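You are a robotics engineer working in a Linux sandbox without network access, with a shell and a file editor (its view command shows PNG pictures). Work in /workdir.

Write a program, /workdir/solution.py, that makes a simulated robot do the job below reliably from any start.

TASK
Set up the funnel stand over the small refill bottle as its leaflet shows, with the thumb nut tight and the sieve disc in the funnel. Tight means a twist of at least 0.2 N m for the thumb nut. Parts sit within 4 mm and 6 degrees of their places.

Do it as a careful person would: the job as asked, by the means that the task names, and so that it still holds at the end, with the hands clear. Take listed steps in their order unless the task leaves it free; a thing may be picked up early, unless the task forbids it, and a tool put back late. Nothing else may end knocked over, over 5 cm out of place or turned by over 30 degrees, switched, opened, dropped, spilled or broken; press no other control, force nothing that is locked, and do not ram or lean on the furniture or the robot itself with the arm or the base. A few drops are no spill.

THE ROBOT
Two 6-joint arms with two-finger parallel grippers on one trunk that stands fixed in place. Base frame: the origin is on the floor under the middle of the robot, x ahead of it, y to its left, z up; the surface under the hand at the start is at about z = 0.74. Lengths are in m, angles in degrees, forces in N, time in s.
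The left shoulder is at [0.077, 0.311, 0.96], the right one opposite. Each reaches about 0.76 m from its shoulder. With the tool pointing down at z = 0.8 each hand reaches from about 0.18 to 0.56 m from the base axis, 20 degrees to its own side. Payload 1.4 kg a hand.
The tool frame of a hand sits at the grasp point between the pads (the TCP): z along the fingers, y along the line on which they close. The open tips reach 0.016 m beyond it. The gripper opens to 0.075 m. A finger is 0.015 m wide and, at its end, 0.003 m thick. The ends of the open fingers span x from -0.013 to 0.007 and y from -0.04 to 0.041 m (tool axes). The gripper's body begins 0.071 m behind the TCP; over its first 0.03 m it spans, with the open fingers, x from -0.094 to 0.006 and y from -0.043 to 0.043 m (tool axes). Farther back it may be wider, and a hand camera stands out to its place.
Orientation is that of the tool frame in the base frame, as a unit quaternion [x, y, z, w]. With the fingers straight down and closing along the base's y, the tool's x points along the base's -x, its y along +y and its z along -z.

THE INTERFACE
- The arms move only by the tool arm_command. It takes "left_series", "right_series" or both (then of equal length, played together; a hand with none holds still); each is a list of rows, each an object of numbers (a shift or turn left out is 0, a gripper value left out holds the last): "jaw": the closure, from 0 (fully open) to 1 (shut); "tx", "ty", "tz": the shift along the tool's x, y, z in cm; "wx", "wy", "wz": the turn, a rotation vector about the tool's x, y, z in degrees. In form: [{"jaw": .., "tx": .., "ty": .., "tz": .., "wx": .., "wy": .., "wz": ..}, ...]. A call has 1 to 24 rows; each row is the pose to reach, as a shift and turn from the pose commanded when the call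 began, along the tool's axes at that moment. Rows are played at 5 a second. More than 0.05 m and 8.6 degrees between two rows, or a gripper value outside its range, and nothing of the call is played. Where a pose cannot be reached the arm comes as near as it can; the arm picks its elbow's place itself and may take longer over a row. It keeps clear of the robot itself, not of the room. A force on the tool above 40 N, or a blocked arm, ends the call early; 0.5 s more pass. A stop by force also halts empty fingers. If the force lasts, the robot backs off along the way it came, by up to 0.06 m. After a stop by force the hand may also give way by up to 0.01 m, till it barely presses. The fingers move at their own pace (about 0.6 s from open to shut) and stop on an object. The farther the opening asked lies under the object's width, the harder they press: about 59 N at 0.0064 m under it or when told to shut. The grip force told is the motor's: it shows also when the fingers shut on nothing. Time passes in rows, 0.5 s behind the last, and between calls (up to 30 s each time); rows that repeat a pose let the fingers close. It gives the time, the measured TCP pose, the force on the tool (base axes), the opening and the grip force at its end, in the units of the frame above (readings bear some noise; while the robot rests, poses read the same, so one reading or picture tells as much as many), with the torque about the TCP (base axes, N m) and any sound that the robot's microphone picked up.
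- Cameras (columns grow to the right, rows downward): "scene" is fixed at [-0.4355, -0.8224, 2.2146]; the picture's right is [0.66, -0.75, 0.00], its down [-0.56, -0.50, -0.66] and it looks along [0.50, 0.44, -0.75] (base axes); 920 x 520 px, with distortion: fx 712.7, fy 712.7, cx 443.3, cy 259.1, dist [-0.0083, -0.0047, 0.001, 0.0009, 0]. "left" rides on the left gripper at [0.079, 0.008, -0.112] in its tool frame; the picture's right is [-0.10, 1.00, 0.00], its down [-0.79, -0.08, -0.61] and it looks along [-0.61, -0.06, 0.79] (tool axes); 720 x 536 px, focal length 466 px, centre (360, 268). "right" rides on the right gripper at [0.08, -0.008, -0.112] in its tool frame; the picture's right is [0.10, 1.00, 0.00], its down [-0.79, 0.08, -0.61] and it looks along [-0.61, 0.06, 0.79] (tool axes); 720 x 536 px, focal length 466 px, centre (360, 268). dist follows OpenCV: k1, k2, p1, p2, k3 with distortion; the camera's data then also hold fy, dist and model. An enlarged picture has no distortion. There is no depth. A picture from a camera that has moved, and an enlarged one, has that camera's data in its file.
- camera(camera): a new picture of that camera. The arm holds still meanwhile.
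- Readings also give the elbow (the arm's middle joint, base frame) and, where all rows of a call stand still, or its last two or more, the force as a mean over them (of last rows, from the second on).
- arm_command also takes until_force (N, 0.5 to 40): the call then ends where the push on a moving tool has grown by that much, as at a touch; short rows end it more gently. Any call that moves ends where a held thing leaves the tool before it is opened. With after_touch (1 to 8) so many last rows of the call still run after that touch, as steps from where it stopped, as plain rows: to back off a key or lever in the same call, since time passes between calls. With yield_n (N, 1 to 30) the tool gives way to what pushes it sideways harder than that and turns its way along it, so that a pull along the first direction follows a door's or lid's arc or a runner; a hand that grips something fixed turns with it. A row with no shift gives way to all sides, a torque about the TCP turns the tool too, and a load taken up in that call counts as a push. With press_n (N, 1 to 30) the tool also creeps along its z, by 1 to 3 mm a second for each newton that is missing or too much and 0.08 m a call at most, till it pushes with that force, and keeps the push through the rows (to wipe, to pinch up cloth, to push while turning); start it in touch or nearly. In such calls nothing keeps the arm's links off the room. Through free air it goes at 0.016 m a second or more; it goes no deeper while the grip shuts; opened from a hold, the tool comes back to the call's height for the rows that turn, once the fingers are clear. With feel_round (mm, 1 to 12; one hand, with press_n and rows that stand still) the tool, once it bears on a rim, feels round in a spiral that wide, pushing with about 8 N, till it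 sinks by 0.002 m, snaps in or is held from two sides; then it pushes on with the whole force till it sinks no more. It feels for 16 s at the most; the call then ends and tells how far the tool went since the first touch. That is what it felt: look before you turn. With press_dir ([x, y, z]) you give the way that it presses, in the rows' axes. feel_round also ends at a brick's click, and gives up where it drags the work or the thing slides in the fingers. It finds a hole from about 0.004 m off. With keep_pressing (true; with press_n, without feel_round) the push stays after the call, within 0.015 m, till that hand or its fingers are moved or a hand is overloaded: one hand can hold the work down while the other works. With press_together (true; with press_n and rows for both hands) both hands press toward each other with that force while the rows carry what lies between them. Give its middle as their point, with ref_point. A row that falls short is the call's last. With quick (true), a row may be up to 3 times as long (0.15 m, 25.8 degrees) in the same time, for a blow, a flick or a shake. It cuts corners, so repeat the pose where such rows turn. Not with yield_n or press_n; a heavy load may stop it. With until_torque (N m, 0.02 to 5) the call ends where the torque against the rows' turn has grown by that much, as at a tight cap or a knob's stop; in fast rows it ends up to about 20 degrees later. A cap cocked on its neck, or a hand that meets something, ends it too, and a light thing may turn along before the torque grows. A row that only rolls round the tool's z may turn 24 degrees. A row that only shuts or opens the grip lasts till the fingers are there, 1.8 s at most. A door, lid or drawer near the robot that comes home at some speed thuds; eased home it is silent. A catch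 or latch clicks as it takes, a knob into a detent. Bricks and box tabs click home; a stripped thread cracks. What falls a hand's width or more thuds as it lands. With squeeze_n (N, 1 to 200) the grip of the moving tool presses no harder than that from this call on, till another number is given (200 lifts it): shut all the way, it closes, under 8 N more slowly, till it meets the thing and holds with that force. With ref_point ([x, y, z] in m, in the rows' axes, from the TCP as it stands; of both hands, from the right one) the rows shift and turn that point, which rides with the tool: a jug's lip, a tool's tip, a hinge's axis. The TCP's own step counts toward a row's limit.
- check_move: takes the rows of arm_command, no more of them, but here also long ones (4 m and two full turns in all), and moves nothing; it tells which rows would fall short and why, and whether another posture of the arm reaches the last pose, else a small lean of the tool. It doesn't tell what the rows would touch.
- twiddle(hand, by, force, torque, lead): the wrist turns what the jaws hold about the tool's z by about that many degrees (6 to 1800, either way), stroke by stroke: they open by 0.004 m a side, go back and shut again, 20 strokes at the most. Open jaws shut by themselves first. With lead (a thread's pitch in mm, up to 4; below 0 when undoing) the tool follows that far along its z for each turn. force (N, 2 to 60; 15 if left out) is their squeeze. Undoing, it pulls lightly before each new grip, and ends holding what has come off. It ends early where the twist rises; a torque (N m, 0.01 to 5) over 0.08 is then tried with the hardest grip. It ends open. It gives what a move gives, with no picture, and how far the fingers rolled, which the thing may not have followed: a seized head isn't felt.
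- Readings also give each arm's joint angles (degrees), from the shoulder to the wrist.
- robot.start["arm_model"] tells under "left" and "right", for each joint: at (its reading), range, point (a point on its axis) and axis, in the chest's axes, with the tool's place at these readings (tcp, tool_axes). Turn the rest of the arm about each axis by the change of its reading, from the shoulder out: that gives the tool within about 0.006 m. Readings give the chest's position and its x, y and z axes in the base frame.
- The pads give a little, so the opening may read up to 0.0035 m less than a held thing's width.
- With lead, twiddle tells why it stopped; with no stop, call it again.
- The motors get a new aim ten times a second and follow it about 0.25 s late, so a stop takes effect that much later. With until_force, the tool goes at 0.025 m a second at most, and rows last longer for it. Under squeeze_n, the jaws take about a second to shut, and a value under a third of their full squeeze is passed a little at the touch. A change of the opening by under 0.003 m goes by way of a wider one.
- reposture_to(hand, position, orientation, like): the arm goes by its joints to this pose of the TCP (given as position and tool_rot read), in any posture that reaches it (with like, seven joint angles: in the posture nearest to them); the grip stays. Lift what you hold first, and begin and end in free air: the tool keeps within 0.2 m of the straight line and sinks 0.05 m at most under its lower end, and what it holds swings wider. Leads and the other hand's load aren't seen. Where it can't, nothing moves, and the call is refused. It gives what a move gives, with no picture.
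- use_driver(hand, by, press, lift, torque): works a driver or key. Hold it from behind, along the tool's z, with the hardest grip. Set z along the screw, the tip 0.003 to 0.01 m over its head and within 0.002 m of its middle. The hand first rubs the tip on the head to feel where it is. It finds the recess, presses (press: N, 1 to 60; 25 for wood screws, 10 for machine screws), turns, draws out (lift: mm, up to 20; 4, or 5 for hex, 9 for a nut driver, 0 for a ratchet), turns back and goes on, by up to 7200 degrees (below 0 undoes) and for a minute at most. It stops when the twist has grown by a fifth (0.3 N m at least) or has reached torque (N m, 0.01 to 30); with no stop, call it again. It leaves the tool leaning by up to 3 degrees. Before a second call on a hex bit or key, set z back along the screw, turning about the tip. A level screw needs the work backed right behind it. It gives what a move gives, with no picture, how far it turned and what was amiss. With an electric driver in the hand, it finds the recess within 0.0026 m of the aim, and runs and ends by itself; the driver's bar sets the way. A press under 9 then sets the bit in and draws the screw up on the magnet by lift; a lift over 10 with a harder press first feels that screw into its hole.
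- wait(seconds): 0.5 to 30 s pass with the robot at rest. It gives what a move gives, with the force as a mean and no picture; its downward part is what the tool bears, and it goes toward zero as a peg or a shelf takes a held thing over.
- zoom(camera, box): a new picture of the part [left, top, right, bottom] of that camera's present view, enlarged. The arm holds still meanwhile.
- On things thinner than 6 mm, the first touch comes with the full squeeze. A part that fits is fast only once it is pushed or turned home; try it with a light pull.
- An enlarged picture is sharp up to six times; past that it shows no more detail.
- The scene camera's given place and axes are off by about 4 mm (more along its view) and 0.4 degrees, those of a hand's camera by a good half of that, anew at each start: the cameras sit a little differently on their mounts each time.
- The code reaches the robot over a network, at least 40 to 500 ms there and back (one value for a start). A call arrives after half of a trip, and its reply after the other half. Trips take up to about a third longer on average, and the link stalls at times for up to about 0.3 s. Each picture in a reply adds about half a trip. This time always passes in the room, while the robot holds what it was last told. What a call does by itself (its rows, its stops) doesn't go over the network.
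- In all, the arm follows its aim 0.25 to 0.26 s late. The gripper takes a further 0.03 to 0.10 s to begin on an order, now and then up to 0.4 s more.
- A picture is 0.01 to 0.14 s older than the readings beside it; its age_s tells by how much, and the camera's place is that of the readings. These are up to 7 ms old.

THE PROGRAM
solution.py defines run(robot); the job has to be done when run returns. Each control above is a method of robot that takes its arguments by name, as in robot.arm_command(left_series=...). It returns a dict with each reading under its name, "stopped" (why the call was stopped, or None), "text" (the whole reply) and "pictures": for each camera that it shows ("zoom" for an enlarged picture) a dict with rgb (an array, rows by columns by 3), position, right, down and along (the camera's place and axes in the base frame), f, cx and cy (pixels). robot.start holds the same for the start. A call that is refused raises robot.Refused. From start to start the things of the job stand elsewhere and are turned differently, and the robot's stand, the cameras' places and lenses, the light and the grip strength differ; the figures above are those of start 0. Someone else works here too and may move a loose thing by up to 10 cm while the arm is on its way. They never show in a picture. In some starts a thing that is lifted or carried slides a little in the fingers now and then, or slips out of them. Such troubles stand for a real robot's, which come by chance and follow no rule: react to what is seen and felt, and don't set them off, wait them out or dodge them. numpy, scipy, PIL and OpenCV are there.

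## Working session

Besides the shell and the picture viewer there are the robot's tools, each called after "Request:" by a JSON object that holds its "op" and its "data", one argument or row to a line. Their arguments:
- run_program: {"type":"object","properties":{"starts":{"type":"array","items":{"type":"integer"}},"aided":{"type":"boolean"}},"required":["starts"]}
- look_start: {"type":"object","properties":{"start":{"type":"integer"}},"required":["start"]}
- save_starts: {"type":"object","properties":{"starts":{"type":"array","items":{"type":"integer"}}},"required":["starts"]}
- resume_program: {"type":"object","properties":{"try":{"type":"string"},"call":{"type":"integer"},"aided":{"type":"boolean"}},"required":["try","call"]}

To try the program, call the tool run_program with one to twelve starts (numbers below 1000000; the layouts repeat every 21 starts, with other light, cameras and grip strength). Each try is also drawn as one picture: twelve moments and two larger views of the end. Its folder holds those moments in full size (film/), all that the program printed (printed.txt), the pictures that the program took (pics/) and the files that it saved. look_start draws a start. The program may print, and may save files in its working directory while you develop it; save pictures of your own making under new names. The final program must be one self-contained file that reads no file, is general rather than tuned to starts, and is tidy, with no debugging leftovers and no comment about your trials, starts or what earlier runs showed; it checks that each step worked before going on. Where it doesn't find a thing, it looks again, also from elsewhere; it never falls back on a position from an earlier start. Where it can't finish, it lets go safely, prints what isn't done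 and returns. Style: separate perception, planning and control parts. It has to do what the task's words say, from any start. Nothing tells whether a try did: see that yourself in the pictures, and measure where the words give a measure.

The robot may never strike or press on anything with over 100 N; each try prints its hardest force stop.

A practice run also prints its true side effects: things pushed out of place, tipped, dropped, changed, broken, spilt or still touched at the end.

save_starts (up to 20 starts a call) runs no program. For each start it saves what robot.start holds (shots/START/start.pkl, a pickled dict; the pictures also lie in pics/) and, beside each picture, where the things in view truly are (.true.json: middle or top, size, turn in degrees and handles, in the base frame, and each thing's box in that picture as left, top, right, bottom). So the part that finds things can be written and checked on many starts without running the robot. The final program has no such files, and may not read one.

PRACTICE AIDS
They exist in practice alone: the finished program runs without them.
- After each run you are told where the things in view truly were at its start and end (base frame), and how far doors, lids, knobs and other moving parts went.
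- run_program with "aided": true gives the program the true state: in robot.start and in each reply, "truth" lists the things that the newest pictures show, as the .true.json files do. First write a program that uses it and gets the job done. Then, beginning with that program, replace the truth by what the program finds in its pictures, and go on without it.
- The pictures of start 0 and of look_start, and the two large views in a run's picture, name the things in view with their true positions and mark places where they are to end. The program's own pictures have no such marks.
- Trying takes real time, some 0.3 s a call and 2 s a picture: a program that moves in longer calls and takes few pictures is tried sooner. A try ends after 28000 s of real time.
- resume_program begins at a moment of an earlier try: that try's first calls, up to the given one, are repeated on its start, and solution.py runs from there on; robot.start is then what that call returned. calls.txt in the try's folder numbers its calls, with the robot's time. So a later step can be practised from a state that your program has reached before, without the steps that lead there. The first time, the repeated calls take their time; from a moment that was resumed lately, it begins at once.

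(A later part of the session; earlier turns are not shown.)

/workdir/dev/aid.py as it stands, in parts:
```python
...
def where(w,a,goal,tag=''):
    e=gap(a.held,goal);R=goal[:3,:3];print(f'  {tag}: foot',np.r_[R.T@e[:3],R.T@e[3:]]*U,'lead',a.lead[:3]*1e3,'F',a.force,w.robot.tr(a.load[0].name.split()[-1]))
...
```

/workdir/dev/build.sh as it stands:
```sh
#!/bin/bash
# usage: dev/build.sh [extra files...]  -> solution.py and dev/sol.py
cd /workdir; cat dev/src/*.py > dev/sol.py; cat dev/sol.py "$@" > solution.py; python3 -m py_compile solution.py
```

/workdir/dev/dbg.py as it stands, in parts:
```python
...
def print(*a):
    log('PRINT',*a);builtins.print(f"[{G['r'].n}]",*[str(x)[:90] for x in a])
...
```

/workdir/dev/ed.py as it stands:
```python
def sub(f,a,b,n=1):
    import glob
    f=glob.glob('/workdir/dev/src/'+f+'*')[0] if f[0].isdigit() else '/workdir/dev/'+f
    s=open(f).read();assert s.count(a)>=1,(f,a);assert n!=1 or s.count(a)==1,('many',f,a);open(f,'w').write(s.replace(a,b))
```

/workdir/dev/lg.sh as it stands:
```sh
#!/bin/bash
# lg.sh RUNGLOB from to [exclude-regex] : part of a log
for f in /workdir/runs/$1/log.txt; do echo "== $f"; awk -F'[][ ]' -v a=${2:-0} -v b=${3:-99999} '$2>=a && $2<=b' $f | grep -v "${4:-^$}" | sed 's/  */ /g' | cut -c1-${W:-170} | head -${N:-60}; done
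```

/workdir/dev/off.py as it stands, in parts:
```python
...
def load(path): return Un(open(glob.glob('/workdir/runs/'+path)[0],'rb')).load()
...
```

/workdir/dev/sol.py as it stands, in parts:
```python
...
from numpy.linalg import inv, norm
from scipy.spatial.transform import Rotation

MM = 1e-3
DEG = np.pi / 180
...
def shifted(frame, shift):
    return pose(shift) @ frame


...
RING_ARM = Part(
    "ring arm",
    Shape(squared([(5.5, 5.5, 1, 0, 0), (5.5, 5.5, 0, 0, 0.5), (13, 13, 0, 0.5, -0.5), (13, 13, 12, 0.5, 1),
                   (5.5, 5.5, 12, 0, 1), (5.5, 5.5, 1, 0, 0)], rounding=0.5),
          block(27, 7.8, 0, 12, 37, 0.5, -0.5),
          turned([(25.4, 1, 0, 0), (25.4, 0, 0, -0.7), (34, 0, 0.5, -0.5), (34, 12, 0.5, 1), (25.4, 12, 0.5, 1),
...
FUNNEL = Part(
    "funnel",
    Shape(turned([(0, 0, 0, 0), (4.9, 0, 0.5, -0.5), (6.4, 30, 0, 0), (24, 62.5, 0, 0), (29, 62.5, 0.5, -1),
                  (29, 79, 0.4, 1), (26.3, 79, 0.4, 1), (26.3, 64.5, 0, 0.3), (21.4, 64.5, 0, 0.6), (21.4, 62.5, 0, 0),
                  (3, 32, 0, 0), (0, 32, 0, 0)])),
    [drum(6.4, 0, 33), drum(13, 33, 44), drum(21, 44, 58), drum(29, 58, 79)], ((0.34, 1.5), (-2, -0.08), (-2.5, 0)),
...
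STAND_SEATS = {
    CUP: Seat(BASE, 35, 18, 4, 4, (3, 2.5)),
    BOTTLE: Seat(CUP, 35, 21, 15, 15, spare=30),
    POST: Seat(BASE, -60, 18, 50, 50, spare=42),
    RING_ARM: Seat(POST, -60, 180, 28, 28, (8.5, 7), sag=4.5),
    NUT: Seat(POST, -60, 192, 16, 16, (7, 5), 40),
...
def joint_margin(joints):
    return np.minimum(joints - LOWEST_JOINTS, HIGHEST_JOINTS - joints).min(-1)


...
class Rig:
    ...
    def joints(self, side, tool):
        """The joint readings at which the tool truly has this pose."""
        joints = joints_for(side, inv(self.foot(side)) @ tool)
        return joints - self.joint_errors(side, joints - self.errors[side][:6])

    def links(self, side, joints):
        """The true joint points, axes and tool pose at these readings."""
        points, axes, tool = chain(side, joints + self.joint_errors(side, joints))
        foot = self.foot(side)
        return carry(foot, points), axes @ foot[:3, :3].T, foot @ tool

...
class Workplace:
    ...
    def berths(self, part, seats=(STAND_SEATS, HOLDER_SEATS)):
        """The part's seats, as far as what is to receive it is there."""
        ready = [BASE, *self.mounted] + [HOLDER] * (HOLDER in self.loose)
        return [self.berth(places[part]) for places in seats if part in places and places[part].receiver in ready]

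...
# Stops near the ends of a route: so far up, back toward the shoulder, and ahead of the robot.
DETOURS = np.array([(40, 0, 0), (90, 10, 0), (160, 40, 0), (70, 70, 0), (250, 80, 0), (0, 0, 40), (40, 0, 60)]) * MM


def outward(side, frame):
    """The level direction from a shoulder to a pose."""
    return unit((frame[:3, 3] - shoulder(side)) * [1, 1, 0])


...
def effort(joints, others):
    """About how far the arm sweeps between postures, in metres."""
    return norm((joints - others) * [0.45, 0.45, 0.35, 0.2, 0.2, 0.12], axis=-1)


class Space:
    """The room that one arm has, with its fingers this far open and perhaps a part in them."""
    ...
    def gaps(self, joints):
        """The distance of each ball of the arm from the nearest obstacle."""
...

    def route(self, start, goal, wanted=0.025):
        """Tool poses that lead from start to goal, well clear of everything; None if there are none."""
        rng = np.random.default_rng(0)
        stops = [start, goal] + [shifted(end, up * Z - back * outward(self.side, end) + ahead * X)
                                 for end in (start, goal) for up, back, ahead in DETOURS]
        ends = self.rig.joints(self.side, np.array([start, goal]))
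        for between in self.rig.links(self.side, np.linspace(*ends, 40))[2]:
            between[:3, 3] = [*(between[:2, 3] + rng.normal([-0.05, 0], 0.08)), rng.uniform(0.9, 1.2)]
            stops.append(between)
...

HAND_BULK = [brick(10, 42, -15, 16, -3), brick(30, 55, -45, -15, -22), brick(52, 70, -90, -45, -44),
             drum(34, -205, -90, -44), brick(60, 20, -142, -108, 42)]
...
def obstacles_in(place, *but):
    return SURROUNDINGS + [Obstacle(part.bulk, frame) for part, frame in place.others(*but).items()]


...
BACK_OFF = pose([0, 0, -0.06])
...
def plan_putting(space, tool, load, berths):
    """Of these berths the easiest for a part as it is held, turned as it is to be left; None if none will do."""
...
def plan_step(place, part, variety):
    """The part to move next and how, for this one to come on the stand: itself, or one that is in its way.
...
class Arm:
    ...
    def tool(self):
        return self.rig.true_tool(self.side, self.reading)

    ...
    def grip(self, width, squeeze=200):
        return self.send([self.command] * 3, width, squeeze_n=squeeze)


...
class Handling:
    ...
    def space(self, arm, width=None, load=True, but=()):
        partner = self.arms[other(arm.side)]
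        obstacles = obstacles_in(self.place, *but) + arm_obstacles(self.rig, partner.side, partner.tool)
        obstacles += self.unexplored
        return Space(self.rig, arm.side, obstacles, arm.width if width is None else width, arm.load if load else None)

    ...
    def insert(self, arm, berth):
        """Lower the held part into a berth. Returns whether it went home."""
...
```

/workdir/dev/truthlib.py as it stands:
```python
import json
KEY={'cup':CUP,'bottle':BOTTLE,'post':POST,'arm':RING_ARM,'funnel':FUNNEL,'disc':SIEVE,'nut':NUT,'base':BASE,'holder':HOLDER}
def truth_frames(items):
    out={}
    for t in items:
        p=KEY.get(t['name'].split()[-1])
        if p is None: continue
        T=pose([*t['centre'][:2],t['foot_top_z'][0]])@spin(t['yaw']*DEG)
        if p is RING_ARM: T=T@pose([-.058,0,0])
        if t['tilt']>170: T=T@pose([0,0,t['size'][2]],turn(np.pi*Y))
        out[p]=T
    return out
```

Request:
{"op": "run_program", "data": {
  "starts": [212,213,214,215,216,217,218,219,220,229,231,222],
  "aided": true
}}

```text
start 212: the program ran to its end; ended at 1074 s after 532 calls; force stops 0; side effects: none; picture: runs/045_start212/film.png
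truly, at the start (base frame, m): drip cup middle [0.393, -0.144, 0.749], turned -53.0 degrees; small refill bottle middle [0.349, -0.263, 0.802], turned 73.0 degrees; square post middle [0.53, 0.082, 0.849], turned -70.0 degrees; ring arm middle [0.324, 0.032, 0.746], turned 125.0 degrees; small orange funnel middle [0.535, 0.296, 0.779], turned -61.0 degrees; sieve disc middle [0.542, -0.33, 0.755], turned -127.0 degrees; thumb nut middle [0.372, 0.227, 0.747], turned 24.0 degrees; funnel stand base middle [0.52, -0.1, 0.774], turned -90.0 degrees; funnel holder middle [0.513, 0.129, 0.78], turned -70.0 degrees
truly, at the end (base frame, m): drip cup middle [0.52, -0.135, 0.767], turned -111.0 degrees; small refill bottle middle [0.521, -0.134, 0.823], turned 148.0 degrees; square post middle [0.52, -0.041, 0.853], turned -90.0 degrees; ring arm middle [0.52, -0.099, 0.926], turned -90.0 degrees; small orange funnel middle [0.52, -0.135, 0.909], turned -147.0 degrees; sieve disc middle [0.521, -0.134, 0.949], turned -67.0 degrees; thumb nut middle [0.52, -0.041, 0.94], turned -48.0 degrees
[532] The funnel stand is set up.
calls 532 time 1074 cpu 81

start 213: the program ran to its end; ended at 1118 s after 597 calls; force stops 0; side effects: none; picture: runs/045_start213/film.png
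truly, at the start (base frame, m): drip cup middle [0.403, -0.156, 0.749], turned 159.0 degrees; small refill bottle middle [0.427, -0.366, 0.802], turned 73.0 degrees; square post middle [0.628, 0.014, 0.849], turned -93.0 degrees; ring arm middle [0.496, 0.077, 0.746], turned 79.0 degrees; small orange funnel middle [0.518, 0.21, 0.779], turned -115.0 degrees; sieve disc middle [0.508, -0.342, 0.755], turned 70.0 degrees; thumb nut middle [0.591, -0.379, 0.747], turned -56.0 degrees
truly, at the end (base frame, m): drip cup middle [0.57, -0.235, 0.767], turned 83.0 degrees; small refill bottle middle [0.57, -0.234, 0.823], turned 147.0 degrees; square post middle [0.57, -0.141, 0.853], turned -90.0 degrees; ring arm middle [0.57, -0.199, 0.926], turned -90.0 degrees; small orange funnel middle [0.57, -0.235, 0.909], turned 149.0 degrees; sieve disc middle [0.569, -0.234, 0.949], turned 10.0 degrees; thumb nut middle [0.57, -0.141, 0.94], turned -37.0 degrees
[520] Setback: the funnel is not where it was.
[597] The funnel stand is set up.
calls 597 time 1118 cpu 190

start 214: the program ran to its end; ended at 972 s after 494 calls; force stops 0; side effects: none; picture: runs/045_start214/film.png
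truly, at the start (base frame, m): drip cup middle [0.311, -0.179, 0.749], turned 148.0 degrees; small refill bottle middle [0.205, -0.448, 0.802], turned 176.0 degrees; square post middle [0.655, 0.021, 0.849], turned -155.0 degrees; ring arm middle [0.403, 0.004, 0.746], turned -144.0 degrees; small orange funnel middle [0.465, 0.054, 0.779], turned -84.0 degrees; sieve disc middle [0.424, -0.298, 0.755], turned -3.0 degrees; thumb nut middle [0.616, -0.18, 0.747], turned 38.0 degrees; funnel stand base middle [0.509, -0.156, 0.774], turned -135.0 degrees; funnel stand leaflet middle [0.722, -0.323, 0.873], turned -134.0 degrees; funnel holder middle [0.7, 0.042, 0.78], turned -155.0 degrees
truly, at the end (base frame, m): drip cup middle [0.484, -0.18, 0.767], turned 87.0 degrees; small refill bottle middle [0.485, -0.18, 0.823], turned -139.0 degrees; square post middle [0.551, -0.114, 0.853], turned -135.0 degrees; ring arm middle [0.51, -0.155, 0.926], turned -135.0 degrees; small orange funnel middle [0.483, -0.18, 0.909], turned -69.0 degrees; sieve disc middle [0.482, -0.18, 0.949], turned -62.0 degrees; thumb nut middle [0.551, -0.114, 0.94], turned -30.0 degrees
[494] The funnel stand is set up.
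calls 494 time 972 cpu 75

start 215: the program ran to its end; ended at 986 s after 515 calls; force stops 0; side effects: none; picture: runs/045_start215/film.png
truly, at the start (base frame, m): drip cup middle [0.413, -0.241, 0.749], turned -73.0 degrees; small refill bottle middle [0.327, -0.138, 0.802], turned -178.0 degrees; square post middle [0.593, 0.15, 0.849], turned -71.0 degrees; ring arm middle [0.35, 0.149, 0.746], turned -104.0 degrees; small orange funnel middle [0.637, -0.127, 0.779], turned 148.0 degrees; sieve disc middle [0.523, -0.405, 0.755], turned 180.0 degrees; thumb nut middle [0.379, -0.008, 0.747], turned 145.0 degrees; funnel stand base middle [0.52, -0.1, 0.774], turned -90.0 degrees; funnel holder middle [0.576, 0.197, 0.78], turned -71.0 degrees
truly, at the end (base frame, m): drip cup middle [0.521, -0.135, 0.767], turned -13.0 degrees; small refill bottle middle [0.521, -0.135, 0.823], turned 107.0 degrees; square post middle [0.52, -0.041, 0.853], turned -90.0 degrees; ring arm middle [0.52, -0.099, 0.926], turned -90.0 degrees; small orange funnel middle [0.52, -0.135, 0.909], turned 150.0 degrees; sieve disc middle [0.521, -0.134, 0.949], turned -90.0 degrees; thumb nut middle [0.52, -0.041, 0.94], turned -177.0 degrees
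[164] Setback: the ring arm is not where it was.
[166] Setback: the ring arm is not where it was.
[437] Setback: there is no free way for the right arm.
[437] Setback: there is no free way for the right arm.
[437] Setback: there is no free way for the right arm.
[515] The funnel stand is set up.
calls 515 time 986 cpu 97

start 216: the program ran to its end; ended at 1090 s after 553 calls; force stops 0; side effects: none; picture: runs/045_start216/film.png
truly, at the start (base frame, m): drip cup middle [0.477, -0.298, 0.749], turned 65.0 degrees; small refill bottle middle [0.367, -0.161, 0.802], turned 109.0 degrees; square post middle [0.67, 0.131, 0.849], turned -53.0 degrees; ring arm middle [0.487, 0.244, 0.746], turned 105.0 degrees; small orange funnel middle [0.45, 0.288, 0.791], turned 28.0 degrees; sieve disc middle [0.63, -0.248, 0.755], turned -23.0 degrees; thumb nut middle [0.506, 0.101, 0.747], turned 28.0 degrees
truly, at the end (base frame, m): drip cup middle [0.569, -0.085, 0.767], turned 155.0 degrees; small refill bottle middle [0.568, -0.085, 0.823], turned 20.0 degrees; square post middle [0.57, 0.009, 0.853], turned 0.0 degrees; ring arm middle [0.569, -0.049, 0.926], turned -91.0 degrees; small orange funnel middle [0.568, -0.085, 0.909], turned 28.0 degrees; sieve disc middle [0.57, -0.084, 0.949], turned 7.0 degrees; thumb nut middle [0.57, 0.009, 0.94], turned -69.0 degrees
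[553] The funnel stand is set up.
calls 553 time 1090 cpu 82

start 217: the program ran to its end; ended at 1157 s after 563 calls; force stops 0; side effects: none; picture: runs/045_start217/film.png
truly, at the start (base frame, m): drip cup middle [0.312, -0.021, 0.749], turned -117.0 degrees; small refill bottle middle [0.349, -0.147, 0.802], turned 163.0 degrees; square post middle [0.553, 0.151, 0.849], turned -69.0 degrees; ring arm middle [0.306, 0.188, 0.746], turned 78.0 degrees; small orange funnel middle [0.575, -0.043, 0.779], turned -15.0 degrees; sieve disc middle [0.49, -0.375, 0.755], turned 71.0 degrees; thumb nut middle [0.346, -0.245, 0.747], turned 113.0 degrees; funnel stand base middle [0.47, -0.05, 0.774], turned -90.0 degrees; funnel holder middle [0.535, 0.197, 0.78], turned -69.0 degrees
truly, at the end (base frame, m): drip cup middle [0.47, -0.085, 0.767], turned -177.0 degrees; small refill bottle middle [0.47, -0.086, 0.823], turned -136.0 degrees; square post middle [0.47, 0.01, 0.853], turned -90.0 degrees; ring arm middle [0.47, -0.049, 0.926], turned -90.0 degrees; small orange funnel middle [0.469, -0.085, 0.91], turned -14.0 degrees; sieve disc middle [0.468, -0.085, 0.949], turned 176.0 degrees; thumb nut middle [0.47, 0.009, 0.94], turned 157.0 degrees; funnel holder middle [0.535, 0.197, 0.78], turned -69.0 degrees
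[563] The funnel stand is set up.
calls 563 time 1157 cpu 86

start 218: the program ran to its end; ended at 1123 s after 545 calls; force stops 0; side effects: none; picture: runs/045_start218/film.png
truly, at the start (base frame, m): drip cup middle [0.274, -0.074, 0.749], turned 165.0 degrees; small refill bottle middle [0.412, -0.298, 0.802], turned 21.0 degrees; square post middle [0.541, 0.176, 0.849], turned -73.0 degrees; ring arm middle [0.307, 0.23, 0.746], turned 175.0 degrees; small orange funnel middle [0.504, 0.105, 0.779], turned -172.0 degrees; sieve disc middle [0.366, -0.064, 0.755], turned 9.0 degrees; thumb nut middle [0.3, 0.116, 0.747], turned -37.0 degrees; funnel holder middle [0.526, 0.224, 0.78], turned -73.0 degrees; funnel stand base middle [0.47, -0.05, 0.774], turned -90.0 degrees; funnel stand leaflet middle [0.683, -0.122, 0.873], turned -93.0 degrees
truly, at the end (base frame, m): drip cup middle [0.471, -0.085, 0.767], turned 90.0 degrees; small refill bottle middle [0.471, -0.084, 0.823], turned 97.0 degrees; square post middle [0.47, 0.009, 0.853], turned -90.0 degrees; ring arm middle [0.471, -0.049, 0.926], turned -89.0 degrees; small orange funnel middle [0.471, -0.085, 0.909], turned 174.0 degrees; sieve disc middle [0.469, -0.086, 0.949], turned 39.0 degrees; thumb nut middle [0.47, 0.009, 0.94], turned -157.0 degrees; funnel holder middle [0.526, 0.224, 0.78], turned -73.0 degrees
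[545] The funnel stand is set up.
calls 545 time 1123 cpu 86

start 219: the program ran to its end; ended at 931 s after 503 calls; force stops 0; side effects: none; picture: runs/045_start219/film.png
truly, at the start (base frame, m): drip cup middle [0.35, -0.338, 0.749], turned -128.0 degrees; small refill bottle middle [0.509, -0.589, 0.802], turned 44.0 degrees; square post middle [0.484, 0.104, 0.849], turned -110.0 degrees; ring arm middle [0.269, 0.025, 0.746], turned 43.0 degrees; small orange funnel middle [0.525, 0.038, 0.779], turned 87.0 degrees; sieve disc middle [0.508, -0.437, 0.755], turned 2.0 degrees; thumb nut middle [0.332, -0.086, 0.747], turned -23.0 degrees; funnel holder middle [0.501, 0.151, 0.78], turned -110.0 degrees; funnel stand base middle [0.47, -0.15, 0.774], turned -90.0 degrees
truly, at the end (base frame, m): drip cup middle [0.47, -0.184, 0.767], turned -52.0 degrees; small refill bottle middle [0.47, -0.184, 0.823], turned 150.0 degrees; square post middle [0.47, -0.091, 0.853], turned -90.0 degrees; ring arm middle [0.47, -0.149, 0.926], turned -90.0 degrees; small orange funnel middle [0.47, -0.185, 0.909], turned 42.0 degrees; sieve disc middle [0.471, -0.184, 0.949], turned 62.0 degrees; thumb nut middle [0.47, -0.091, 0.94], turned -6.0 degrees; funnel stand base middle [0.47, -0.15, 0.774], turned -90.0 degrees; funnel holder middle [0.501, 0.15, 0.78], turned -110.0 degrees
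[503] The funnel stand is set up.
calls 503 time 930 cpu 76

start 220: the program ran to its end; ended at 1225 s after 653 calls; force stops 0; side effects: none; picture: runs/045_start220/film.png
truly, at the start (base frame, m): small refill bottle middle [0.291, -0.162, 0.802], turned -168.0 degrees; square post middle [0.516, 0.271, 0.849], turned -93.0 degrees; ring arm middle [0.302, 0.23, 0.746], turned 163.0 degrees; small orange funnel middle [0.339, 0.28, 0.779], turned -110.0 degrees; sieve disc middle [0.378, -0.143, 0.755], turned -79.0 degrees; thumb nut middle [0.336, 0.107, 0.747], turned 6.0 degrees; funnel holder middle [0.519, 0.321, 0.78], turned -93.0 degrees; funnel stand base middle [0.47, 0.05, 0.774], turned -90.0 degrees
truly, at the end (base frame, m): drip cup middle [0.47, 0.016, 0.767], turned 119.0 degrees; small refill bottle middle [0.47, 0.016, 0.823], turned -77.0 degrees; square post middle [0.47, 0.109, 0.853], turned -90.0 degrees; ring arm middle [0.471, 0.051, 0.926], turned -89.0 degrees; small orange funnel middle [0.472, 0.014, 0.909], turned -155.0 degrees; sieve disc middle [0.472, 0.014, 0.949], turned -49.0 degrees; thumb nut middle [0.47, 0.109, 0.94], turned -79.0 degrees; funnel holder middle [0.519, 0.321, 0.78], turned -93.0 degrees
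[185] Setback: the ring arm is not where it was.
[187] Setback: the ring arm is not where it was.
[196] Setback: there is no free way for the left arm.
[223] Setback: there is no free way for the left arm.
[248] Setback: there is no free way for the left arm.
[653] The funnel stand is set up.
calls 653 time 1224 cpu 116

start 229: the program ran to its end; ended at 1186 s after 544 calls; force stops 0; side effects: none; picture: runs/045_start229/film.png
truly, at the start (base frame, m): drip cup middle [0.406, 0.113, 0.749], turned -76.0 degrees; small refill bottle middle [0.364, -0.181, 0.802], turned -175.0 degrees; square post middle [0.539, 0.119, 0.849], turned -107.0 degrees; ring arm middle [0.285, 0.169, 0.746], turned 127.0 degrees; small orange funnel middle [0.391, 0.249, 0.779], turned -50.0 degrees; sieve disc middle [0.527, -0.363, 0.755], turned 111.0 degrees; thumb nut middle [0.234, -0.074, 0.747], turned -88.0 degrees; funnel stand base middle [0.47, -0.05, 0.774], turned -90.0 degrees; funnel holder middle [0.553, 0.167, 0.78], turned -107.0 degrees
truly, at the end (base frame, m): drip cup middle [0.471, -0.085, 0.767], turned -151.0 degrees; small refill bottle middle [0.471, -0.085, 0.823], turned -115.0 degrees; square post middle [0.47, 0.009, 0.853], turned -90.0 degrees; ring arm middle [0.471, -0.049, 0.926], turned -89.0 degrees; small orange funnel middle [0.472, -0.085, 0.909], turned -139.0 degrees; sieve disc middle [0.473, -0.085, 0.949], turned -160.0 degrees; thumb nut middle [0.47, 0.009, 0.94], turned -57.0 degrees
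[544] The funnel stand is set up.
calls 544 time 1185 cpu 84

start 231: the program ran to its end; ended at 1016 s after 555 calls; force stops 0; side effects: none; picture: runs/045_start231/film.png
truly, at the start (base frame, m): drip cup middle [0.567, -0.464, 0.749], turned -38.0 degrees; small refill bottle middle [0.524, -0.285, 0.802], turned 33.0 degrees; square post middle [0.573, 0.097, 0.849], turned -66.0 degrees; ring arm middle [0.319, 0.047, 0.746], turned -179.0 degrees; small orange funnel middle [0.433, 0.21, 0.779], turned -97.0 degrees; sieve disc middle [0.292, -0.236, 0.755], turned -166.0 degrees; thumb nut middle [0.37, 0.231, 0.747], turned -61.0 degrees; funnel stand base middle [0.52, -0.1, 0.774], turned -90.0 degrees
truly, at the end (base frame, m): drip cup middle [0.52, -0.135, 0.767], turned 36.0 degrees; small refill bottle middle [0.519, -0.135, 0.823], turned 65.0 degrees; square post middle [0.52, -0.04, 0.853], turned -91.0 degrees; ring arm middle [0.519, -0.098, 0.926], turned -91.0 degrees; small orange funnel middle [0.519, -0.135, 0.91], turned 173.0 degrees; sieve disc middle [0.52, -0.135, 0.949], turned 118.0 degrees; thumb nut middle [0.52, -0.041, 0.94], turned -118.0 degrees
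[555] The funnel stand is set up.
calls 555 time 1016 cpu 81

start 222: the program ran to its end; ended at 1338 s after 594 calls; force stops 0; side effects: none; picture: runs/045_start222/film.png
truly, at the start (base frame, m): drip cup middle [0.331, -0.043, 0.749], turned -94.0 degrees; small refill bottle middle [0.382, -0.134, 0.802], turned 110.0 degrees; square post middle [0.49, 0.173, 0.849], turned -109.0 degrees; ring arm middle [0.302, 0.132, 0.746], turned 78.0 degrees; small orange funnel middle [0.568, 0.218, 0.779], turned -42.0 degrees; sieve disc middle [0.522, -0.286, 0.755], turned -36.0 degrees; thumb nut middle [0.693, 0.159, 0.747], turned -124.0 degrees; funnel holder middle [0.506, 0.22, 0.78], turned -109.0 degrees; funnel stand base middle [0.52, -0.1, 0.774], turned -90.0 degrees
truly, at the end (base frame, m): drip cup middle [0.521, -0.135, 0.767], turned -80.0 degrees; small refill bottle middle [0.521, -0.135, 0.823], turned 50.0 degrees; square post middle [0.52, -0.041, 0.853], turned -90.0 degrees; ring arm middle [0.52, -0.099, 0.926], turned -90.0 degrees; small orange funnel middle [0.52, -0.135, 0.909], turned -41.0 degrees; sieve disc middle [0.521, -0.135, 0.949], turned 38.0 degrees; thumb nut middle [0.52, -0.041, 0.94], turned 160.0 degrees; funnel holder middle [0.504, 0.221, 0.78], turned -109.0 degrees
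[594] The funnel stand is set up.
calls 594 time 1337 cpu 76
```

```bash
cd /workdir; cp -r dev/src tmp/src_045; W=220 N=40 dev/lg.sh '045_start215' 158 175 'carry|descended|left 0|right 0|scene 0'; W=220 N=40 dev/lg.sh '045_start215' 425 450 'carry|descended|left 0|right 0|scene 0'; W=220 N=60 dev/lg.sh '045_start220' 180 280 'carry|descended|left 0|right 0|scene 0'
```

```text
== /workdir/runs/045_start215/log.txt
[159 352s] left 0.00/0.00 0.88/0.67 [-0.3 0.3 2.1 0.1 -0.8 -0.4] d29
[159 352s] right 0.72/0.24 0.92/0.30 [ 0. 0.4 -0. -0.6 0.1 0.5] d30
[159 352s] scene 0.69/0.38 0.96/0.03 [-0. 0. 0. 0.1 0.2 -0. ] d31
[159 352s] gauge post [-0. 0.1 -0. -0.2 0. 0.4] sd 3.0 T:[0.52, -0.04, 0.853] y-90.0 t0
[159 352s] MOVE cpu 56
[159 352s] TAKE ring arm right 0 lean 45 cost 0.6 -> post
[163 370s] MOVED arm [0.35, 0.149, 0.746] -> [0.377, 0.198, 0.746] tilt 0 yaw -104.0 -104.0
[164 370s] MOVED arm [0.377, 0.198, 0.746] -> [0.385, 0.212, 0.746] tilt 0 yaw -104.0 -104.0
[164 370s] examine ring arm 0.80/1.00 0.80/1.00 ('at', [396.0, 263.0, 740.0], 'tilt', 0, 'd', [29.0, 57.4, 0.4, 0.3, 0.0, -0.0]) T:[0.385, 0.212, 0.746] y-104.0 t0 d32
[164 370s] PRINT Setback: the ring arm is not where it was.
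[164 370s] MOVE cpu 57
[164 370s] TAKE ring arm right 0 lean 45 cost 0.6 -> post
[165 374s] MOVED arm [0.385, 0.212, 0.746] -> [0.396, 0.234, 0.746] tilt 0 yaw -104.0 -104.0
[166 374s] examine ring arm 0.77/1.00 0.77/1.00 ('at', [411.0, 290.0, 740.0], 'tilt', 0, 'd', [14.6, 26.9, -0.1, 0.1, 0.1, -0.0]) T:[0.396, 0.234, 0.746] y-104.0 t0 d33
[166 374s] PRINT Setback: the ring arm is not where it was.
[166 374s] MOVE cpu 58
[166 374s] TAKE ring arm right 0 lean 45 cost 0.9 -> post
[168 377s] examine ring arm 0.72/0.96 0.71/0.96 ('at', [411.0, 289.0, 740.0], 'tilt', 0, 'd', [0.1, -1.1, -0.2, 0.0, 0.1, 0.0]) T:[0.396, 0.234, 0.746] y-104.0 t0 d34
[170 378s] examine ring arm 0.67/0.98 0.67/0.98 ('at', [411.0, 290.0, 740.0], 'tilt', 0, 'd', [-0.4, 0.3, -0.0, 0.1, -0.0, -0.0]) T:[0.396, 0.234, 0.746] y-104.0 t0 d35
[173 382s] grip w 14.7 miss [ 0.5 -0.2 -0.2] shift [ 0.1 -0.1 0.4 -0.4 0.1 -0.3]
[175 383s] load |66 [-0.2 -1.3 -0.3 0.1 -0.6 -0.1] w 14.7 d36
== /workdir/runs/045_start215/log.txt
[427 819s] tighten True 7 axis [523.5 -45.1 933.2] hand [-0.8 3. -1.1] grip [-1.5 0.4 -0.1] M 0.60 w 25.5 N 0.94 -179.0 A -93.0 0 P -92.0
[427 819s] screwed True
[434 827s] right 0.76/0.24 0.84/0.88 [-0.9 -0.9 1.4 0.4 -0.4 -0. ] d53
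[434 827s] left 0.78/0.28 0.79/1.00 [-0.2 0.3 4. -0.3 -0.1 0. ] d54
[434 827s] scene 0.71/0.19 0.73/1.00 [ 0.1 -0. 2.3 0.3 -0.5 -0. ] d55
[434 827s] gauge thumb nut [-0.2 -0.5 2. 0.1 -0.3 0. ] sd 1.5 T:[0.52, -0.04, 0.94] y-179.0 t0
[434 827s] MOVE cpu 69
[437 837s] right 0.75/0.70 0.84/0.78 [-0.3 0.8 1.7 0.8 0.5 -1.3] d56
[437 837s] gauge ring arm [-0.3 0.8 1.5 0.6 0.4 -1.3] sd 2.5 T:[0.519, -0.098, 0.927] y-92.0 t0
[437 837s] ring [ 0.8 0.3 1.5 0.4 -0.6 -1.3] T:[0.519, -0.098, 0.927] y-92.0 t0 T:[0.52, -0.04, 0.853] y-91.0 t0
[437 837s] MOVE cpu 69
[437 837s] TAKE funnel right 0 lean 38 cost 1.0 -> ring arm
[437 837s] PRINT Setback: there is no free way for the right arm.
[437 837s] MOVE cpu 78
[437 837s] TAKE funnel right 0 lean 38 cost 1.0 -> ring arm
[437 837s] PRINT Setback: there is no free way for the right arm.
[437 837s] MOVE cpu 85
[437 837s] TAKE funnel right 0 lean 38 cost 1.1 -> ring arm
[437 837s] PRINT Setback: there is no free way for the right arm.
[437 837s] MOVE cpu 91
[437 837s] TAKE funnel right 0 lean 53 cost 1.3 -> ring arm
[440 867s] examine funnel 0.80/0.91 0.80/0.91 ('at', [639.0, -132.0, 739.0], 'tilt', 0, 'd', [-1.4, -3.9, -1.1, -0.4, -0.1, -0.0]) T:[0.637, -0.127, 0.779] y148.0 t0 d57
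[442 869s] examine funnel 0.79/0.95 0.79/0.95 ('at', [638.0, -132.0, 740.0], 'tilt', 0, 'd', [-0.4, 0.2, 0.6, -0.0, 0.1, -0.0]) T:[0.637, -0.127, 0.779] y148.0 t0 d58
[445 873s] grip w 56.6 miss [-0.8 -0.5 -0.4] shift [-0.2 -0.4 -2.7 -0.3 0.2 -0.5]
[447 874s] load |81 [-1.3 -0.9 -1.2 0.1 1.3 -0.2] w 56.6 d59
== /workdir/runs/045_start220/log.txt
[181 401s] examine funnel 0.75/0.83 0.73/0.83 ('at', [518.0, 366.0, 761.0], 'tilt', 0, 'd', [-0.2, 3.1, 0.2, -0.3, 0.1, -0.0]) T:[0.522, 0.361, 0.797] y-54.0 t0 d38
[181 401s] MOVE cpu 70
[181 401s] TAKE ring arm left 0 lean -15 cost 1.3 -> post
[184 415s] MOVED arm [0.302, 0.23, 0.746] -> [0.257, 0.201, 0.746] tilt 0 yaw 163.0 162.0
[185 415s] MOVED arm [0.257, 0.201, 0.746] -> [0.25, 0.197, 0.746] tilt 0 yaw 162.0 162.0
[185 415s] examine ring arm 0.77/0.55 0.78/0.54 ('at', [300.0, 181.0, 741.0], 'tilt', 0, 'd', [-55.0, -34.5, 1.2, 0.1, 0.1, -1.8]) T:[0.25, 0.197, 0.746] y162.0 t0 d39
[185 415s] PRINT Setback: the ring arm is not where it was.
[185 415s] MOVE cpu 71
[185 415s] TAKE ring arm left 0 lean 0 cost 1.7 -> (array([0.3, 0.4, 0.7]), 0)
[186 428s] MOVED arm [0.25, 0.197, 0.746] -> [0.224, 0.182, 0.746] tilt 0 yaw 162.0 161.0
[187 428s] examine ring arm 0.71/0.64 0.71/0.64 ('at', [274.0, 163.0, 741.0], 'tilt', 1, 'd', [-25.9, -18.6, -0.8, -0.1, -0.5, -0.5]) T:[0.224, 0.182, 0.746] y161.0 t0 d40
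[187 428s] PRINT Setback: the ring arm is not where it was.
[187 428s] MOVE cpu 80
[187 428s] TAKE ring arm left 0 lean -15 cost 1.6 -> post
[189 432s] examine ring arm 0.67/0.75 0.69/0.75 ('at', [272.0, 163.0, 741.0], 'tilt', 0, 'd', [-1.9, 0.4, 0.4, -0.2, 0.2, -0.0]) T:[0.224, 0.182, 0.746] y161.0 t0 d41
[191 434s] examine ring arm 0.64/0.79 0.65/0.79 ('at', [272.0, 164.0, 741.0], 'tilt', 0, 'd', [0.1, 0.4, 0.1, 0.0, -0.0, 0.1]) T:[0.224, 0.182, 0.746] y161.0 t0 d42
[194 438s] grip w 15.2 miss [ 0.1 0.9 -0.5] shift [-1.2 -0.7 -0.9 0.2 0.1 -0.2]
[196 439s] load |67 [ 1.4 -0.3 -0.9 -0.4 0.5 0.3] w 15.2 d43
[196 439s] PRINT Setback: there is no free way for the left arm.
[196 439s] MOVE cpu 80
[198 439s] load |67 65 |67 65 |65 65 |62 64 |50 25 |52 29 |46 19 |32 21 [ 0.1 -0.1 -0.2 -0.2 0. 0. ] w 15.2 d44
[201 442s] load |65 63 |65 63 |64 63 |61 63 |51 26 |52 30 |45 18 |34 25 [ 0.2 0. 0.1 -0.1 0.1 -0.1] w 15.2 d45
[206 449s] descended [ 0.6 -0.4 0.4 -0. -0.3 0.1] lead [ 0.2 -0.9 0.4 -0.2 -0. -0.1]
[207 451s] carry 10 [ 2.1 0.6 1.5 -0.1 -0.6 -0.1] M -0.08 w 15.2 
[208 456s] carry 20 [ 2.6 0.1 1.5 -0.1 -0.7 0. ] M 0.00 w 15.2 
[208 456s] insert True
[212 460s] examine ring arm 0.68/0.76 0.69/0.76 ('at', [271.0, 165.0, 741.0], 'tilt', 0, 'd', [-1.1, 1.1, 0.2, -0.0, 0.0, 0.8]) T:[0.222, 0.181, 0.746] y161.0 t0 d46
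[212 460s] MOVE cpu 82
[212 460s] TAKE ring arm left 0 lean -15 cost 1.8 -> post
[214 461s] examine ring arm 0.69/0.77 0.70/0.77 ('at', [271.0, 164.0, 741.0], 'tilt', 0, 'd', [-0.1, -0.1, 0.0, -0.0, -0.0, -0.1]) T:[0.222, 0.181, 0.746] y161.0 t0 d47
[216 463s] examine ring arm 0.67/0.78 0.68/0.79 ('at', [270.0, 164.0, 742.0], 'tilt', 0, 'd', [-0.5, -0.5, 0.1, 0.0, 0.0, -0.1]) T:[0.222, 0.181, 0.746] y161.0 t0 d48
[221 469s] grip w 14.9 miss [ 0.1 -0.4 0. ] shift [-0.8 0.6 -0.4 0. 0.1 0. ]
[223 470s] load |66 [ 1.3 -0.8 -1.2 -0.6 0.6 -0.1] w 14.9 d49
[223 470s] PRINT Setback: there is no free way for the left arm.
[223 470s] MOVE cpu 83
[225 470s] load |67 65 |67 65 |64 64 |62 64 |52 22 |54 29 |33 18 |32 22 [ 0.1 -0.1 0. -0.3 -0. -0. ] w 14.9 d50
[228 473s] load |66 63 |66 63 |63 62 |66 63 |51 24 |50 29 |28 17 |36 23 [ 0.2 0.6 -0.1 0. -0. 0.1] w 14.9 d51
[233 480s] descended [ 1.6 0.3 0.3 0. -0.3 -0.1] lead [ 0.6 0.4 1. -0.1 -0. 0.1]
[234 482s] carry 10 [ 1.9 -0.9 1.6 -0.1 -0.6 0.1] M -0.01 w 14.9 
[235 487s] carry 20 [ 2.3 -0.9 1.6 -0. -0.6 -0.1] M -0.04 w 14.9 
[235 487s] insert True
[239 491s] examine ring arm 0.68/0.77 0.69/0.77 ('at', [270.0, 166.0, 741.0], 'tilt', 0, 'd', [-0.5, 2.5, -0.5, -0.0, 0.0, 0.4]) T:[0.221, 0.182, 0.746] y162.0 t0 d52
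[239 491s] MOVE cpu 86
[239 491s] TAKE ring arm left 0 lean -15 cost 1.3 -> post
[241 493s] examine ring arm 0.69/0.76 0.69/0.76 ('at', [269.0, 165.0, 741.0], 'tilt', 0, 'd', [-0.8, -1.3, -0.1, 0.0, 0.0, -0.2]) T:[0.221, 0.182, 0.746] y162.0 t0 d53
[243 494s] examine ring arm 0.67/0.78 0.69/0.78 ('at', [269.0, 165.0, 741.0], 'tilt', 0, 'd', [-0.2, -0.0, 0.4, 0.0, -0.0, 0.0]) T:[0.221, 0.182, 0.746] y162.0 t0 d54
[246 499s] grip w 15.1 miss [ 0.5 0.6 -0.1] shift [-1.1 0.3 -1.1 -0. 0. -0.1]
[248 500s] load |66 [ 1. -0.5 -1.2 -0.6 0.8 -0. ] w 15.1 d55
[248 500s] PRINT Setback: there is no free way for the left arm.
[248 500s] MOVE cpu 87
[250 500s] load |65 64 |65 64 |64 64 |61 62 |51 26 |52 29 |30 15 |33 21 [-0. -0.1 -0.4 -0.3 0. -0. ] w 15.1 d56
[253 503s] load |64 61 |64 61 |64 61 |61 60 |51 25 |51 29 |36 16 |36 25 [-0. 0.6 0.6 -0. 0.7 -0.1] w 15.1 d57
[258 509s] descended [ 1.2 -0.4 1.1 -0.2 -0.6 0.2] lead [ 1.3 -0. -0.2 -0.1 -0.5 -0.1]
[259 512s] carry 10 [ 5. -1.2 1.2 -0.4 -1.3 0. ] M 0.02 w 15.1 
[260 514s] carry 10 [ 5.2 -1.2 1.3 -0.4 -1.3 0. ] M 0.03 w 15.1 
[261 519s] carry 20 [ 5.5 -2. 1. -0.4 -1.2 0.1] M 0.02 w 15.1 
[261 519s] insert True
[265 523s] examine ring arm 0.69/0.74 0.70/0.74 ('at', [264.0, 170.0, 741.0], 'tilt', 0, 'd', [-5.2, 4.6, -0.0, -0.0, 0.0, 0.5]) T:[0.215, 0.186, 0.746] y162.0 t0 d58
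[265 523s] MOVE cpu 89
[265 523s] TAKE ring arm left 1 lean -7 cost 2.6 -> (array([0.3, 0. , 0.7]), 0)
```

```bash
cd /workdir; cat > tmp/r6.py <<'EOF'
import sys;sys.path.insert(0,'/workdir/dev')
from off import *
def cases():
    h,j=load('045_start215/job437.pkl');pl=h.place;p,t=plan_step(pl,FUNNEL,0);a=h.arms[t.side]
    yield h,a,h.space(a,max(a.width,t.grip.opening*MM)),t.start@t.hold@BACK_OFF
    h,j=load('045_start220/job196.pkl');pl=h.place;a=h.arms['left']
    b=plan_putting(Space(h.rig,a.side,obstacles_in(pl),a.load.grip.opening*MM),a.tool,a.load,pl.berths(RING_ARM,[STAND_SEATS]))
    yield h,a,h.space(a),shifted(b.frame,b.hover*Z)@inv(a.load.frame)
if __name__=='__main__':
  for h,a,sp,g in cases():
    J=h.rig.joints(a.side,np.array([a.tool,g]));print(J/DEG,a.tool[:3,3]*1e3,g[:3,3]*1e3,joint_margin(J)/DEG)
    names=['table','platform','sh','sh','wall','wall']+[p.name for p in h.place.things]+['hand']+['rod']*4
    def worst(j):
        ds=[Space(h.rig,a.side,[o],0,None) for o in sp.obstacles]
        out=[]
        for o in sp.obstacles:
            s=Space.__new__(Space);s.__dict__.update(sp.__dict__);s.obstacles=[o];gp=s.gaps(j);out.append((gp.min(),gp.argmin()))
        i=int(np.argmin([x[0] for x in out]));return names[i],round(out[i][0]*1e3),int(out[i][1]),len(sp.radii)
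    print([worst(j) for j in np.linspace(*J,12)])
    for e in(a.tool,g):
        st=np.array([shifted(e,up*Z-back*outward(a.side,e)+ahead*X) for up,back,ahead in DETOURS]);Js=h.rig.joints(a.side,st)
        print([(round(joint_margin(j)/DEG),)+worst(j)[:2] for j in Js])
    t0=time.time();print([sp.route(a.tool,g,w) is not None for w in(.03,.015,.006)],time.time()-t0)
EOF
python3 tmp/r6.py
```

```text
[[ -1.   -2.1  86.7  73.7  27.3  -1.3]
 [  8.2  55.6  50.7  45.7  30.4 -45.4]] [ 351.8 -232.7 1079.1] [ 618.3 -165.8  869.9] [14.3 30.7]
[('sh', 93, 111, 112), ('sh', 93, 111, 112), ('sh', 91, 111, 112), ('sh', 88, 111, 112), ('sh', 84, 111, 112), ('ring arm', 80, 4, 112), ('ring arm', 54, 4, 112), ('ring arm', 29, 4, 112), ('ring arm', 4, 4, 112), ('ring arm', 2, 26, 112), ('ring arm', 2, 78, 112), ('ring arm', 2, 70, 112)]
[(4, 'sh', 93), (-11, 'sh', 91), (-37, 'sh', 83), (-7, 'sh', 92), (-45, 'sh', 87), (14, 'sh', 92), (2, 'sh', 86)]
[(21, 'ring arm', 12), (7, 'ring arm', 23), (-6, 'ring arm', 78), (42, 'ring arm', -3), (-6, 'sh', 78), (-6, 'ring arm', 26), (-6, 'ring arm', 18)]
[False, False, False] 6.723787546157837
[[ -31.4   26.9  123.6   41.8   -4.5   -8. ]
 [ -20.    35.1   61.    76.3  -15.1 -106.7]] [234.1 175.8 791.1] [468.   69.8 986.6] [46.2 11.3]
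[('platform', 5, 137, 160), ('platform', 9, 137, 160), ('post', 2, 150, 160), ('post', -9, 150, 160), ('post', -1, 150, 160), ('post', 2, 80, 160), ('post', -12, 80, 160), ('post', 1, 80, 160), ('post', 9, 43, 160), ('post', 1, 114, 160), ('post', -1, 116, 160), ('post', 21, 128, 160)]
[(37, 'platform', -9), (27, 'platform', 2), (11, 'sh', 17), (34, 'platform', -18), (-10, 'sh', 3), (42, 'post', -2), (32, 'post', -16)]
[(0, 'post', 60), (-22, 'sh', 76), (-30, 'sh', 75), (2, 'sh', 84), (-38, 'sh', 77), (1, 'post', 30), (-14, 'post', 50)]
[False, False, False] 0.193495512008667
```

```bash
cd /workdir; sed -n 1,40p dev/src/10_*; cp dev/sol.py tmp/sol_old_route.py; cat > tmp/e5.py <<'EOF'
import sys;sys.path.insert(0,'/workdir/dev')
from ed import sub
s=open('/workdir/dev/src/50_planning.py').read()
old=s[s.index('    def route('):s.index('HAND_BULK =')]
sub('50',old,'''    def stops(self, start, goal):
        """Postures that a route may pass, the first two its ends, and the cost of passing each."""
        rng, ends = np.random.default_rng(0), self.rig.joints(self.side, np.array([start, goal]))
        tools = [shifted(end, up * Z - back * outward(self.side, end) + ahead * X)
                 for end in (start, goal) for up, back, ahead in DETOURS]
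        for between in self.rig.links(self.side, np.linspace(*ends, 40))[2]:
            between[:3, 3] = [*(between[:2, 3] + rng.normal([-0.05, 0], 0.08)), rng.uniform(0.9, 1.2)]
            tools.append(between)
        usual = np.vstack([ends, self.rig.joints(self.side, np.array(tools))])
        wriggles = (ends + rng.normal(0, 0.04, (40, 2, 6)) / SWEEPS).reshape(-1, 6)
        return np.vstack([usual, wriggles]), np.r_[np.full(len(usual), 0.05), np.full(len(wriggles), 0.5)]

    def route(self, start, goal, wanted=0.025):
        """Tool poses that lead from start to goal, well clear of everything; None if there are none."""
        joints, tolls = self.stops(start, goal)
        if joint_margin(joints[1]) < 0:
            return None
        ends, near_ends = np.array([start, goal])[:, :3, 3], self.gaps(joints[:2]).min(-1) - 0.002

        def clear(postures):
            travel = norm(self.rig.links(self.side, postures)[2][:, None, :3, 3] - ends, axis=-1)
            return self.gaps(postures).min(-1) > np.minimum(wanted, (near_ends + 0.25 * travel).min(-1))

        usable = np.r_[True, True, clear(joints[2:]) & (joint_margin(joints[2:]) > 3 * DEG)]
        lengths, legs = effort(joints[:, None], joints), {}
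        costs = np.where(usable[:, None] & usable, lengths + tolls, np.inf)
        while len(legs) < 600 and (way := cheapest_way(costs)):
            for a, b in way:
                if (a, b) not in legs:
                    legs[a, b] = np.linspace(joints[a], joints[b], 2 + int(lengths[a, b] / 0.02))[1:]
                    if not clear(legs[a, b]).all():
                        costs[a, b] = np.inf
                        break
            else:
                return self.rig.links(self.side, np.vstack([np.vstack([legs[leg], legs[leg][-1]]) for leg in way]))[2]
        return None


''')
sub('50','''    return norm((joints - others) * [0.45, 0.45, 0.35, 0.2, 0.2, 0.12], axis=-1)
''','''    return norm((joints - others) * SWEEPS, axis=-1)


def cheapest_way(costs):
    """The legs from node 0 to node 1 of a graph; none if the two are not connected."""
    before, nodes = dijkstra(costs, indices=0, return_predecessors=True)[1], [1]
    while before[nodes[0]] >= 0:
        nodes.insert(0, before[nodes[0]])
    return list(zip(nodes, nodes[1:]))
''')
sub('50','''(0, 0, 40), (40, 0, 60)]) * MM
''','''(0, 0, 40), (40, 0, 60)]) * MM
SWEEPS = np.array([0.45, 0.45, 0.35, 0.2, 0.2, 0.12])       # metres per radian of each joint
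''')
sub('10','''from scipy.spatial.transform import Rotation
''','''from scipy.sparse.csgraph import dijkstra
from scipy.spatial.transform import Rotation
''')
EOF
python3 tmp/e5.py; dev/build.sh; awk 'length>120' dev/sol.py; python3 tmp/r6.py | grep -E "^\[(True|False)"; python3 tmp/r5.py 0
```

```text
"""Set up the funnel stand over the refill bottle, in the order of its leaflet.

Perception fits the known shapes of the kit to the cameras' pictures. Planning chooses hands, holds,
routes and places to look from. Control moves the soft arms and seats the parts with a light touch.
The job at the end ties these together; it looks before each grasp and after each release.
"""
import itertools
from contextlib import suppress
from dataclasses import dataclass, replace

import cv2
import numpy as np
from numpy.linalg import inv, norm
from scipy.spatial.transform import Rotation

MM = 1e-3
DEG = np.pi / 180
TABLE = 0.74
X, Y, Z = np.eye(3)


class Setback(Exception):
    """A step did not work out. It may be tried again."""


class Blocked(Setback):
    """An arm found no way, or was stopped on it."""


# ======================================================================================
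# Geometry: poses are 4 x 4 matrices, small changes of pose are (shift, rotation vector)
# ======================================================================================

def turn(vector):
    vector = np.asarray(vector, float)
    return Rotation.from_rotvec(vector.reshape(-1, 3)).as_matrix().reshape(vector.shape + (3,))


def turn_vector(rotation):
    return Rotation.from_matrix(rotation).as_rotvec()
[True, True, True] 1.249462604522705
[True, True, True] 1.4933276176452637
038_start130/job222.pkl thumb nut go [(0, np.float64(0.48765335052694875)), (0, np.float64(0.48765335052694875))]
038_start130/job222.pkl thumb nut carry [(0, np.float64(0.39510061963433596)), (0, np.float64(0.39510061963433596))]
038_start131/job400.pkl funnel go [(0, np.float64(0.5838370020061141)), (0, np.float64(0.5838370020061141))]
038_start131/job400.pkl funnel carry [(1, np.float64(0.42356471945161733)), (0, np.float64(0.5487714622864528))]
038_start141/job247.pkl thumb nut go [(0, np.float64(0.8089419841159478)), (0, np.float64(0.8089419841159478))]
038_start141/job247.pkl thumb nut carry [(0, np.float64(0.44012522841585655)), (0, np.float64(0.44012522841585655))]
039_start142/job123.pkl post go [(0, np.float64(0.543960494892072)), (0, np.float64(0.543960494892072))]
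039_start142/job123.pkl post carry [(0, np.float64(0.2517382385571192)), (0, np.float64(0.2517382385571192))]
038_start124/job56.pkl drip cup go [(0, np.float64(0.6123086537125899)), (0, np.float64(0.6123086537125899))]
038_start124/job56.pkl drip cup carry [(0, np.float64(0.5766758220060008)), (0, np.float64(0.5766758220060008))]
10 [array([9, 1, 0, 0]), array([10,  0,  0,  0])] [512.4 524.9]
```

```bash
cd /workdir; cat > tmp/r7.py <<'EOF'
import sys;sys.path.insert(0,'/workdir/tmp')
from r6 import *
for h,a,sp,g in cases():
    r=sp.route(a.tool,g,.03);J=h.rig.joints(a.side,r)
    print(len(r),(sp.gaps(J).min(-1)*1e3).round().astype(int).tolist(),(joint_margin(J)/DEG).min())
    print((r[::3,:3,3]*1e3).round().astype(int).tolist())
    # worst case: goal shut in
    bad=shifted(g,-0.1*Z);t0=time.time();print(sp.route(a.tool,bad,.03) is None,time.time()-t0)
EOF
python3 tmp/r7.py; grep -n "route(" dev/src/*
```

```text
31 [93, 93, 93, 92, 91, 90, 88, 87, 85, 84, 82, 81, 80, 72, 64, 58, 52, 49, 49, 52, 56, 57, 51, 48, 49, 49, 34, 22, 10, 2, 2] 15.716771753902124
[[365, -233, 1076], [406, -234, 1065], [446, -234, 1052], [485, -234, 1035], [523, -232, 1017], [559, -230, 995], [593, -227, 972], [625, -224, 946], [654, -220, 919], [637, -193, 893], [618, -166, 870]]
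False 0.20726370811462402
46 [7, 8, 10, 11, 11, 7, 5, 9, 15, 20, 26, 31, 31, 36, 42, 47, 51, 57, 61, 56, 51, 44, 40, 38, 40, 46, 50, 45, 45, 47, 52, 59, 68, 77, 81, 81, 81, 81, 81, 80, 79, 68, 52, 36, 21, 21] 3.9389849995132766
[[231, 177, 788], [225, 178, 777], [238, 179, 792], [255, 181, 815], [266, 183, 832], [285, 158, 851], [305, 135, 874], [324, 115, 901], [344, 99, 931], [362, 86, 964], [379, 76, 998], [395, 71, 1034], [408, 69, 1071], [422, 68, 1068], [451, 67, 1020], [468, 70, 987]]
False 0.7334682941436768
dev/src/50_planning.py:114:    def route(self, start, goal, wanted=0.025):
dev/src/70_handling.py:25:    def take_route(self, arm, tool, width=None):
dev/src/70_handling.py:28:            route = space.route(arm.tool, tool, wanted)
dev/src/70_handling.py:37:            self.take_route(arm, tool, width)
dev/src/70_handling.py:41:            self.take_route(partner, self.resting(partner))
dev/src/70_handling.py:42:            self.take_route(arm, tool, width)
dev/src/70_handling.py:59:            if self.space(self.arms[side]).route(self.arms[side].tool, tool, 0.015) is not None:
dev/src/70_handling.py:125:            route = space.route(arm.tool, tool)
```

```bash
cd /workdir; dev/build.sh dev/dbg.py
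```

```text
(no output)
```

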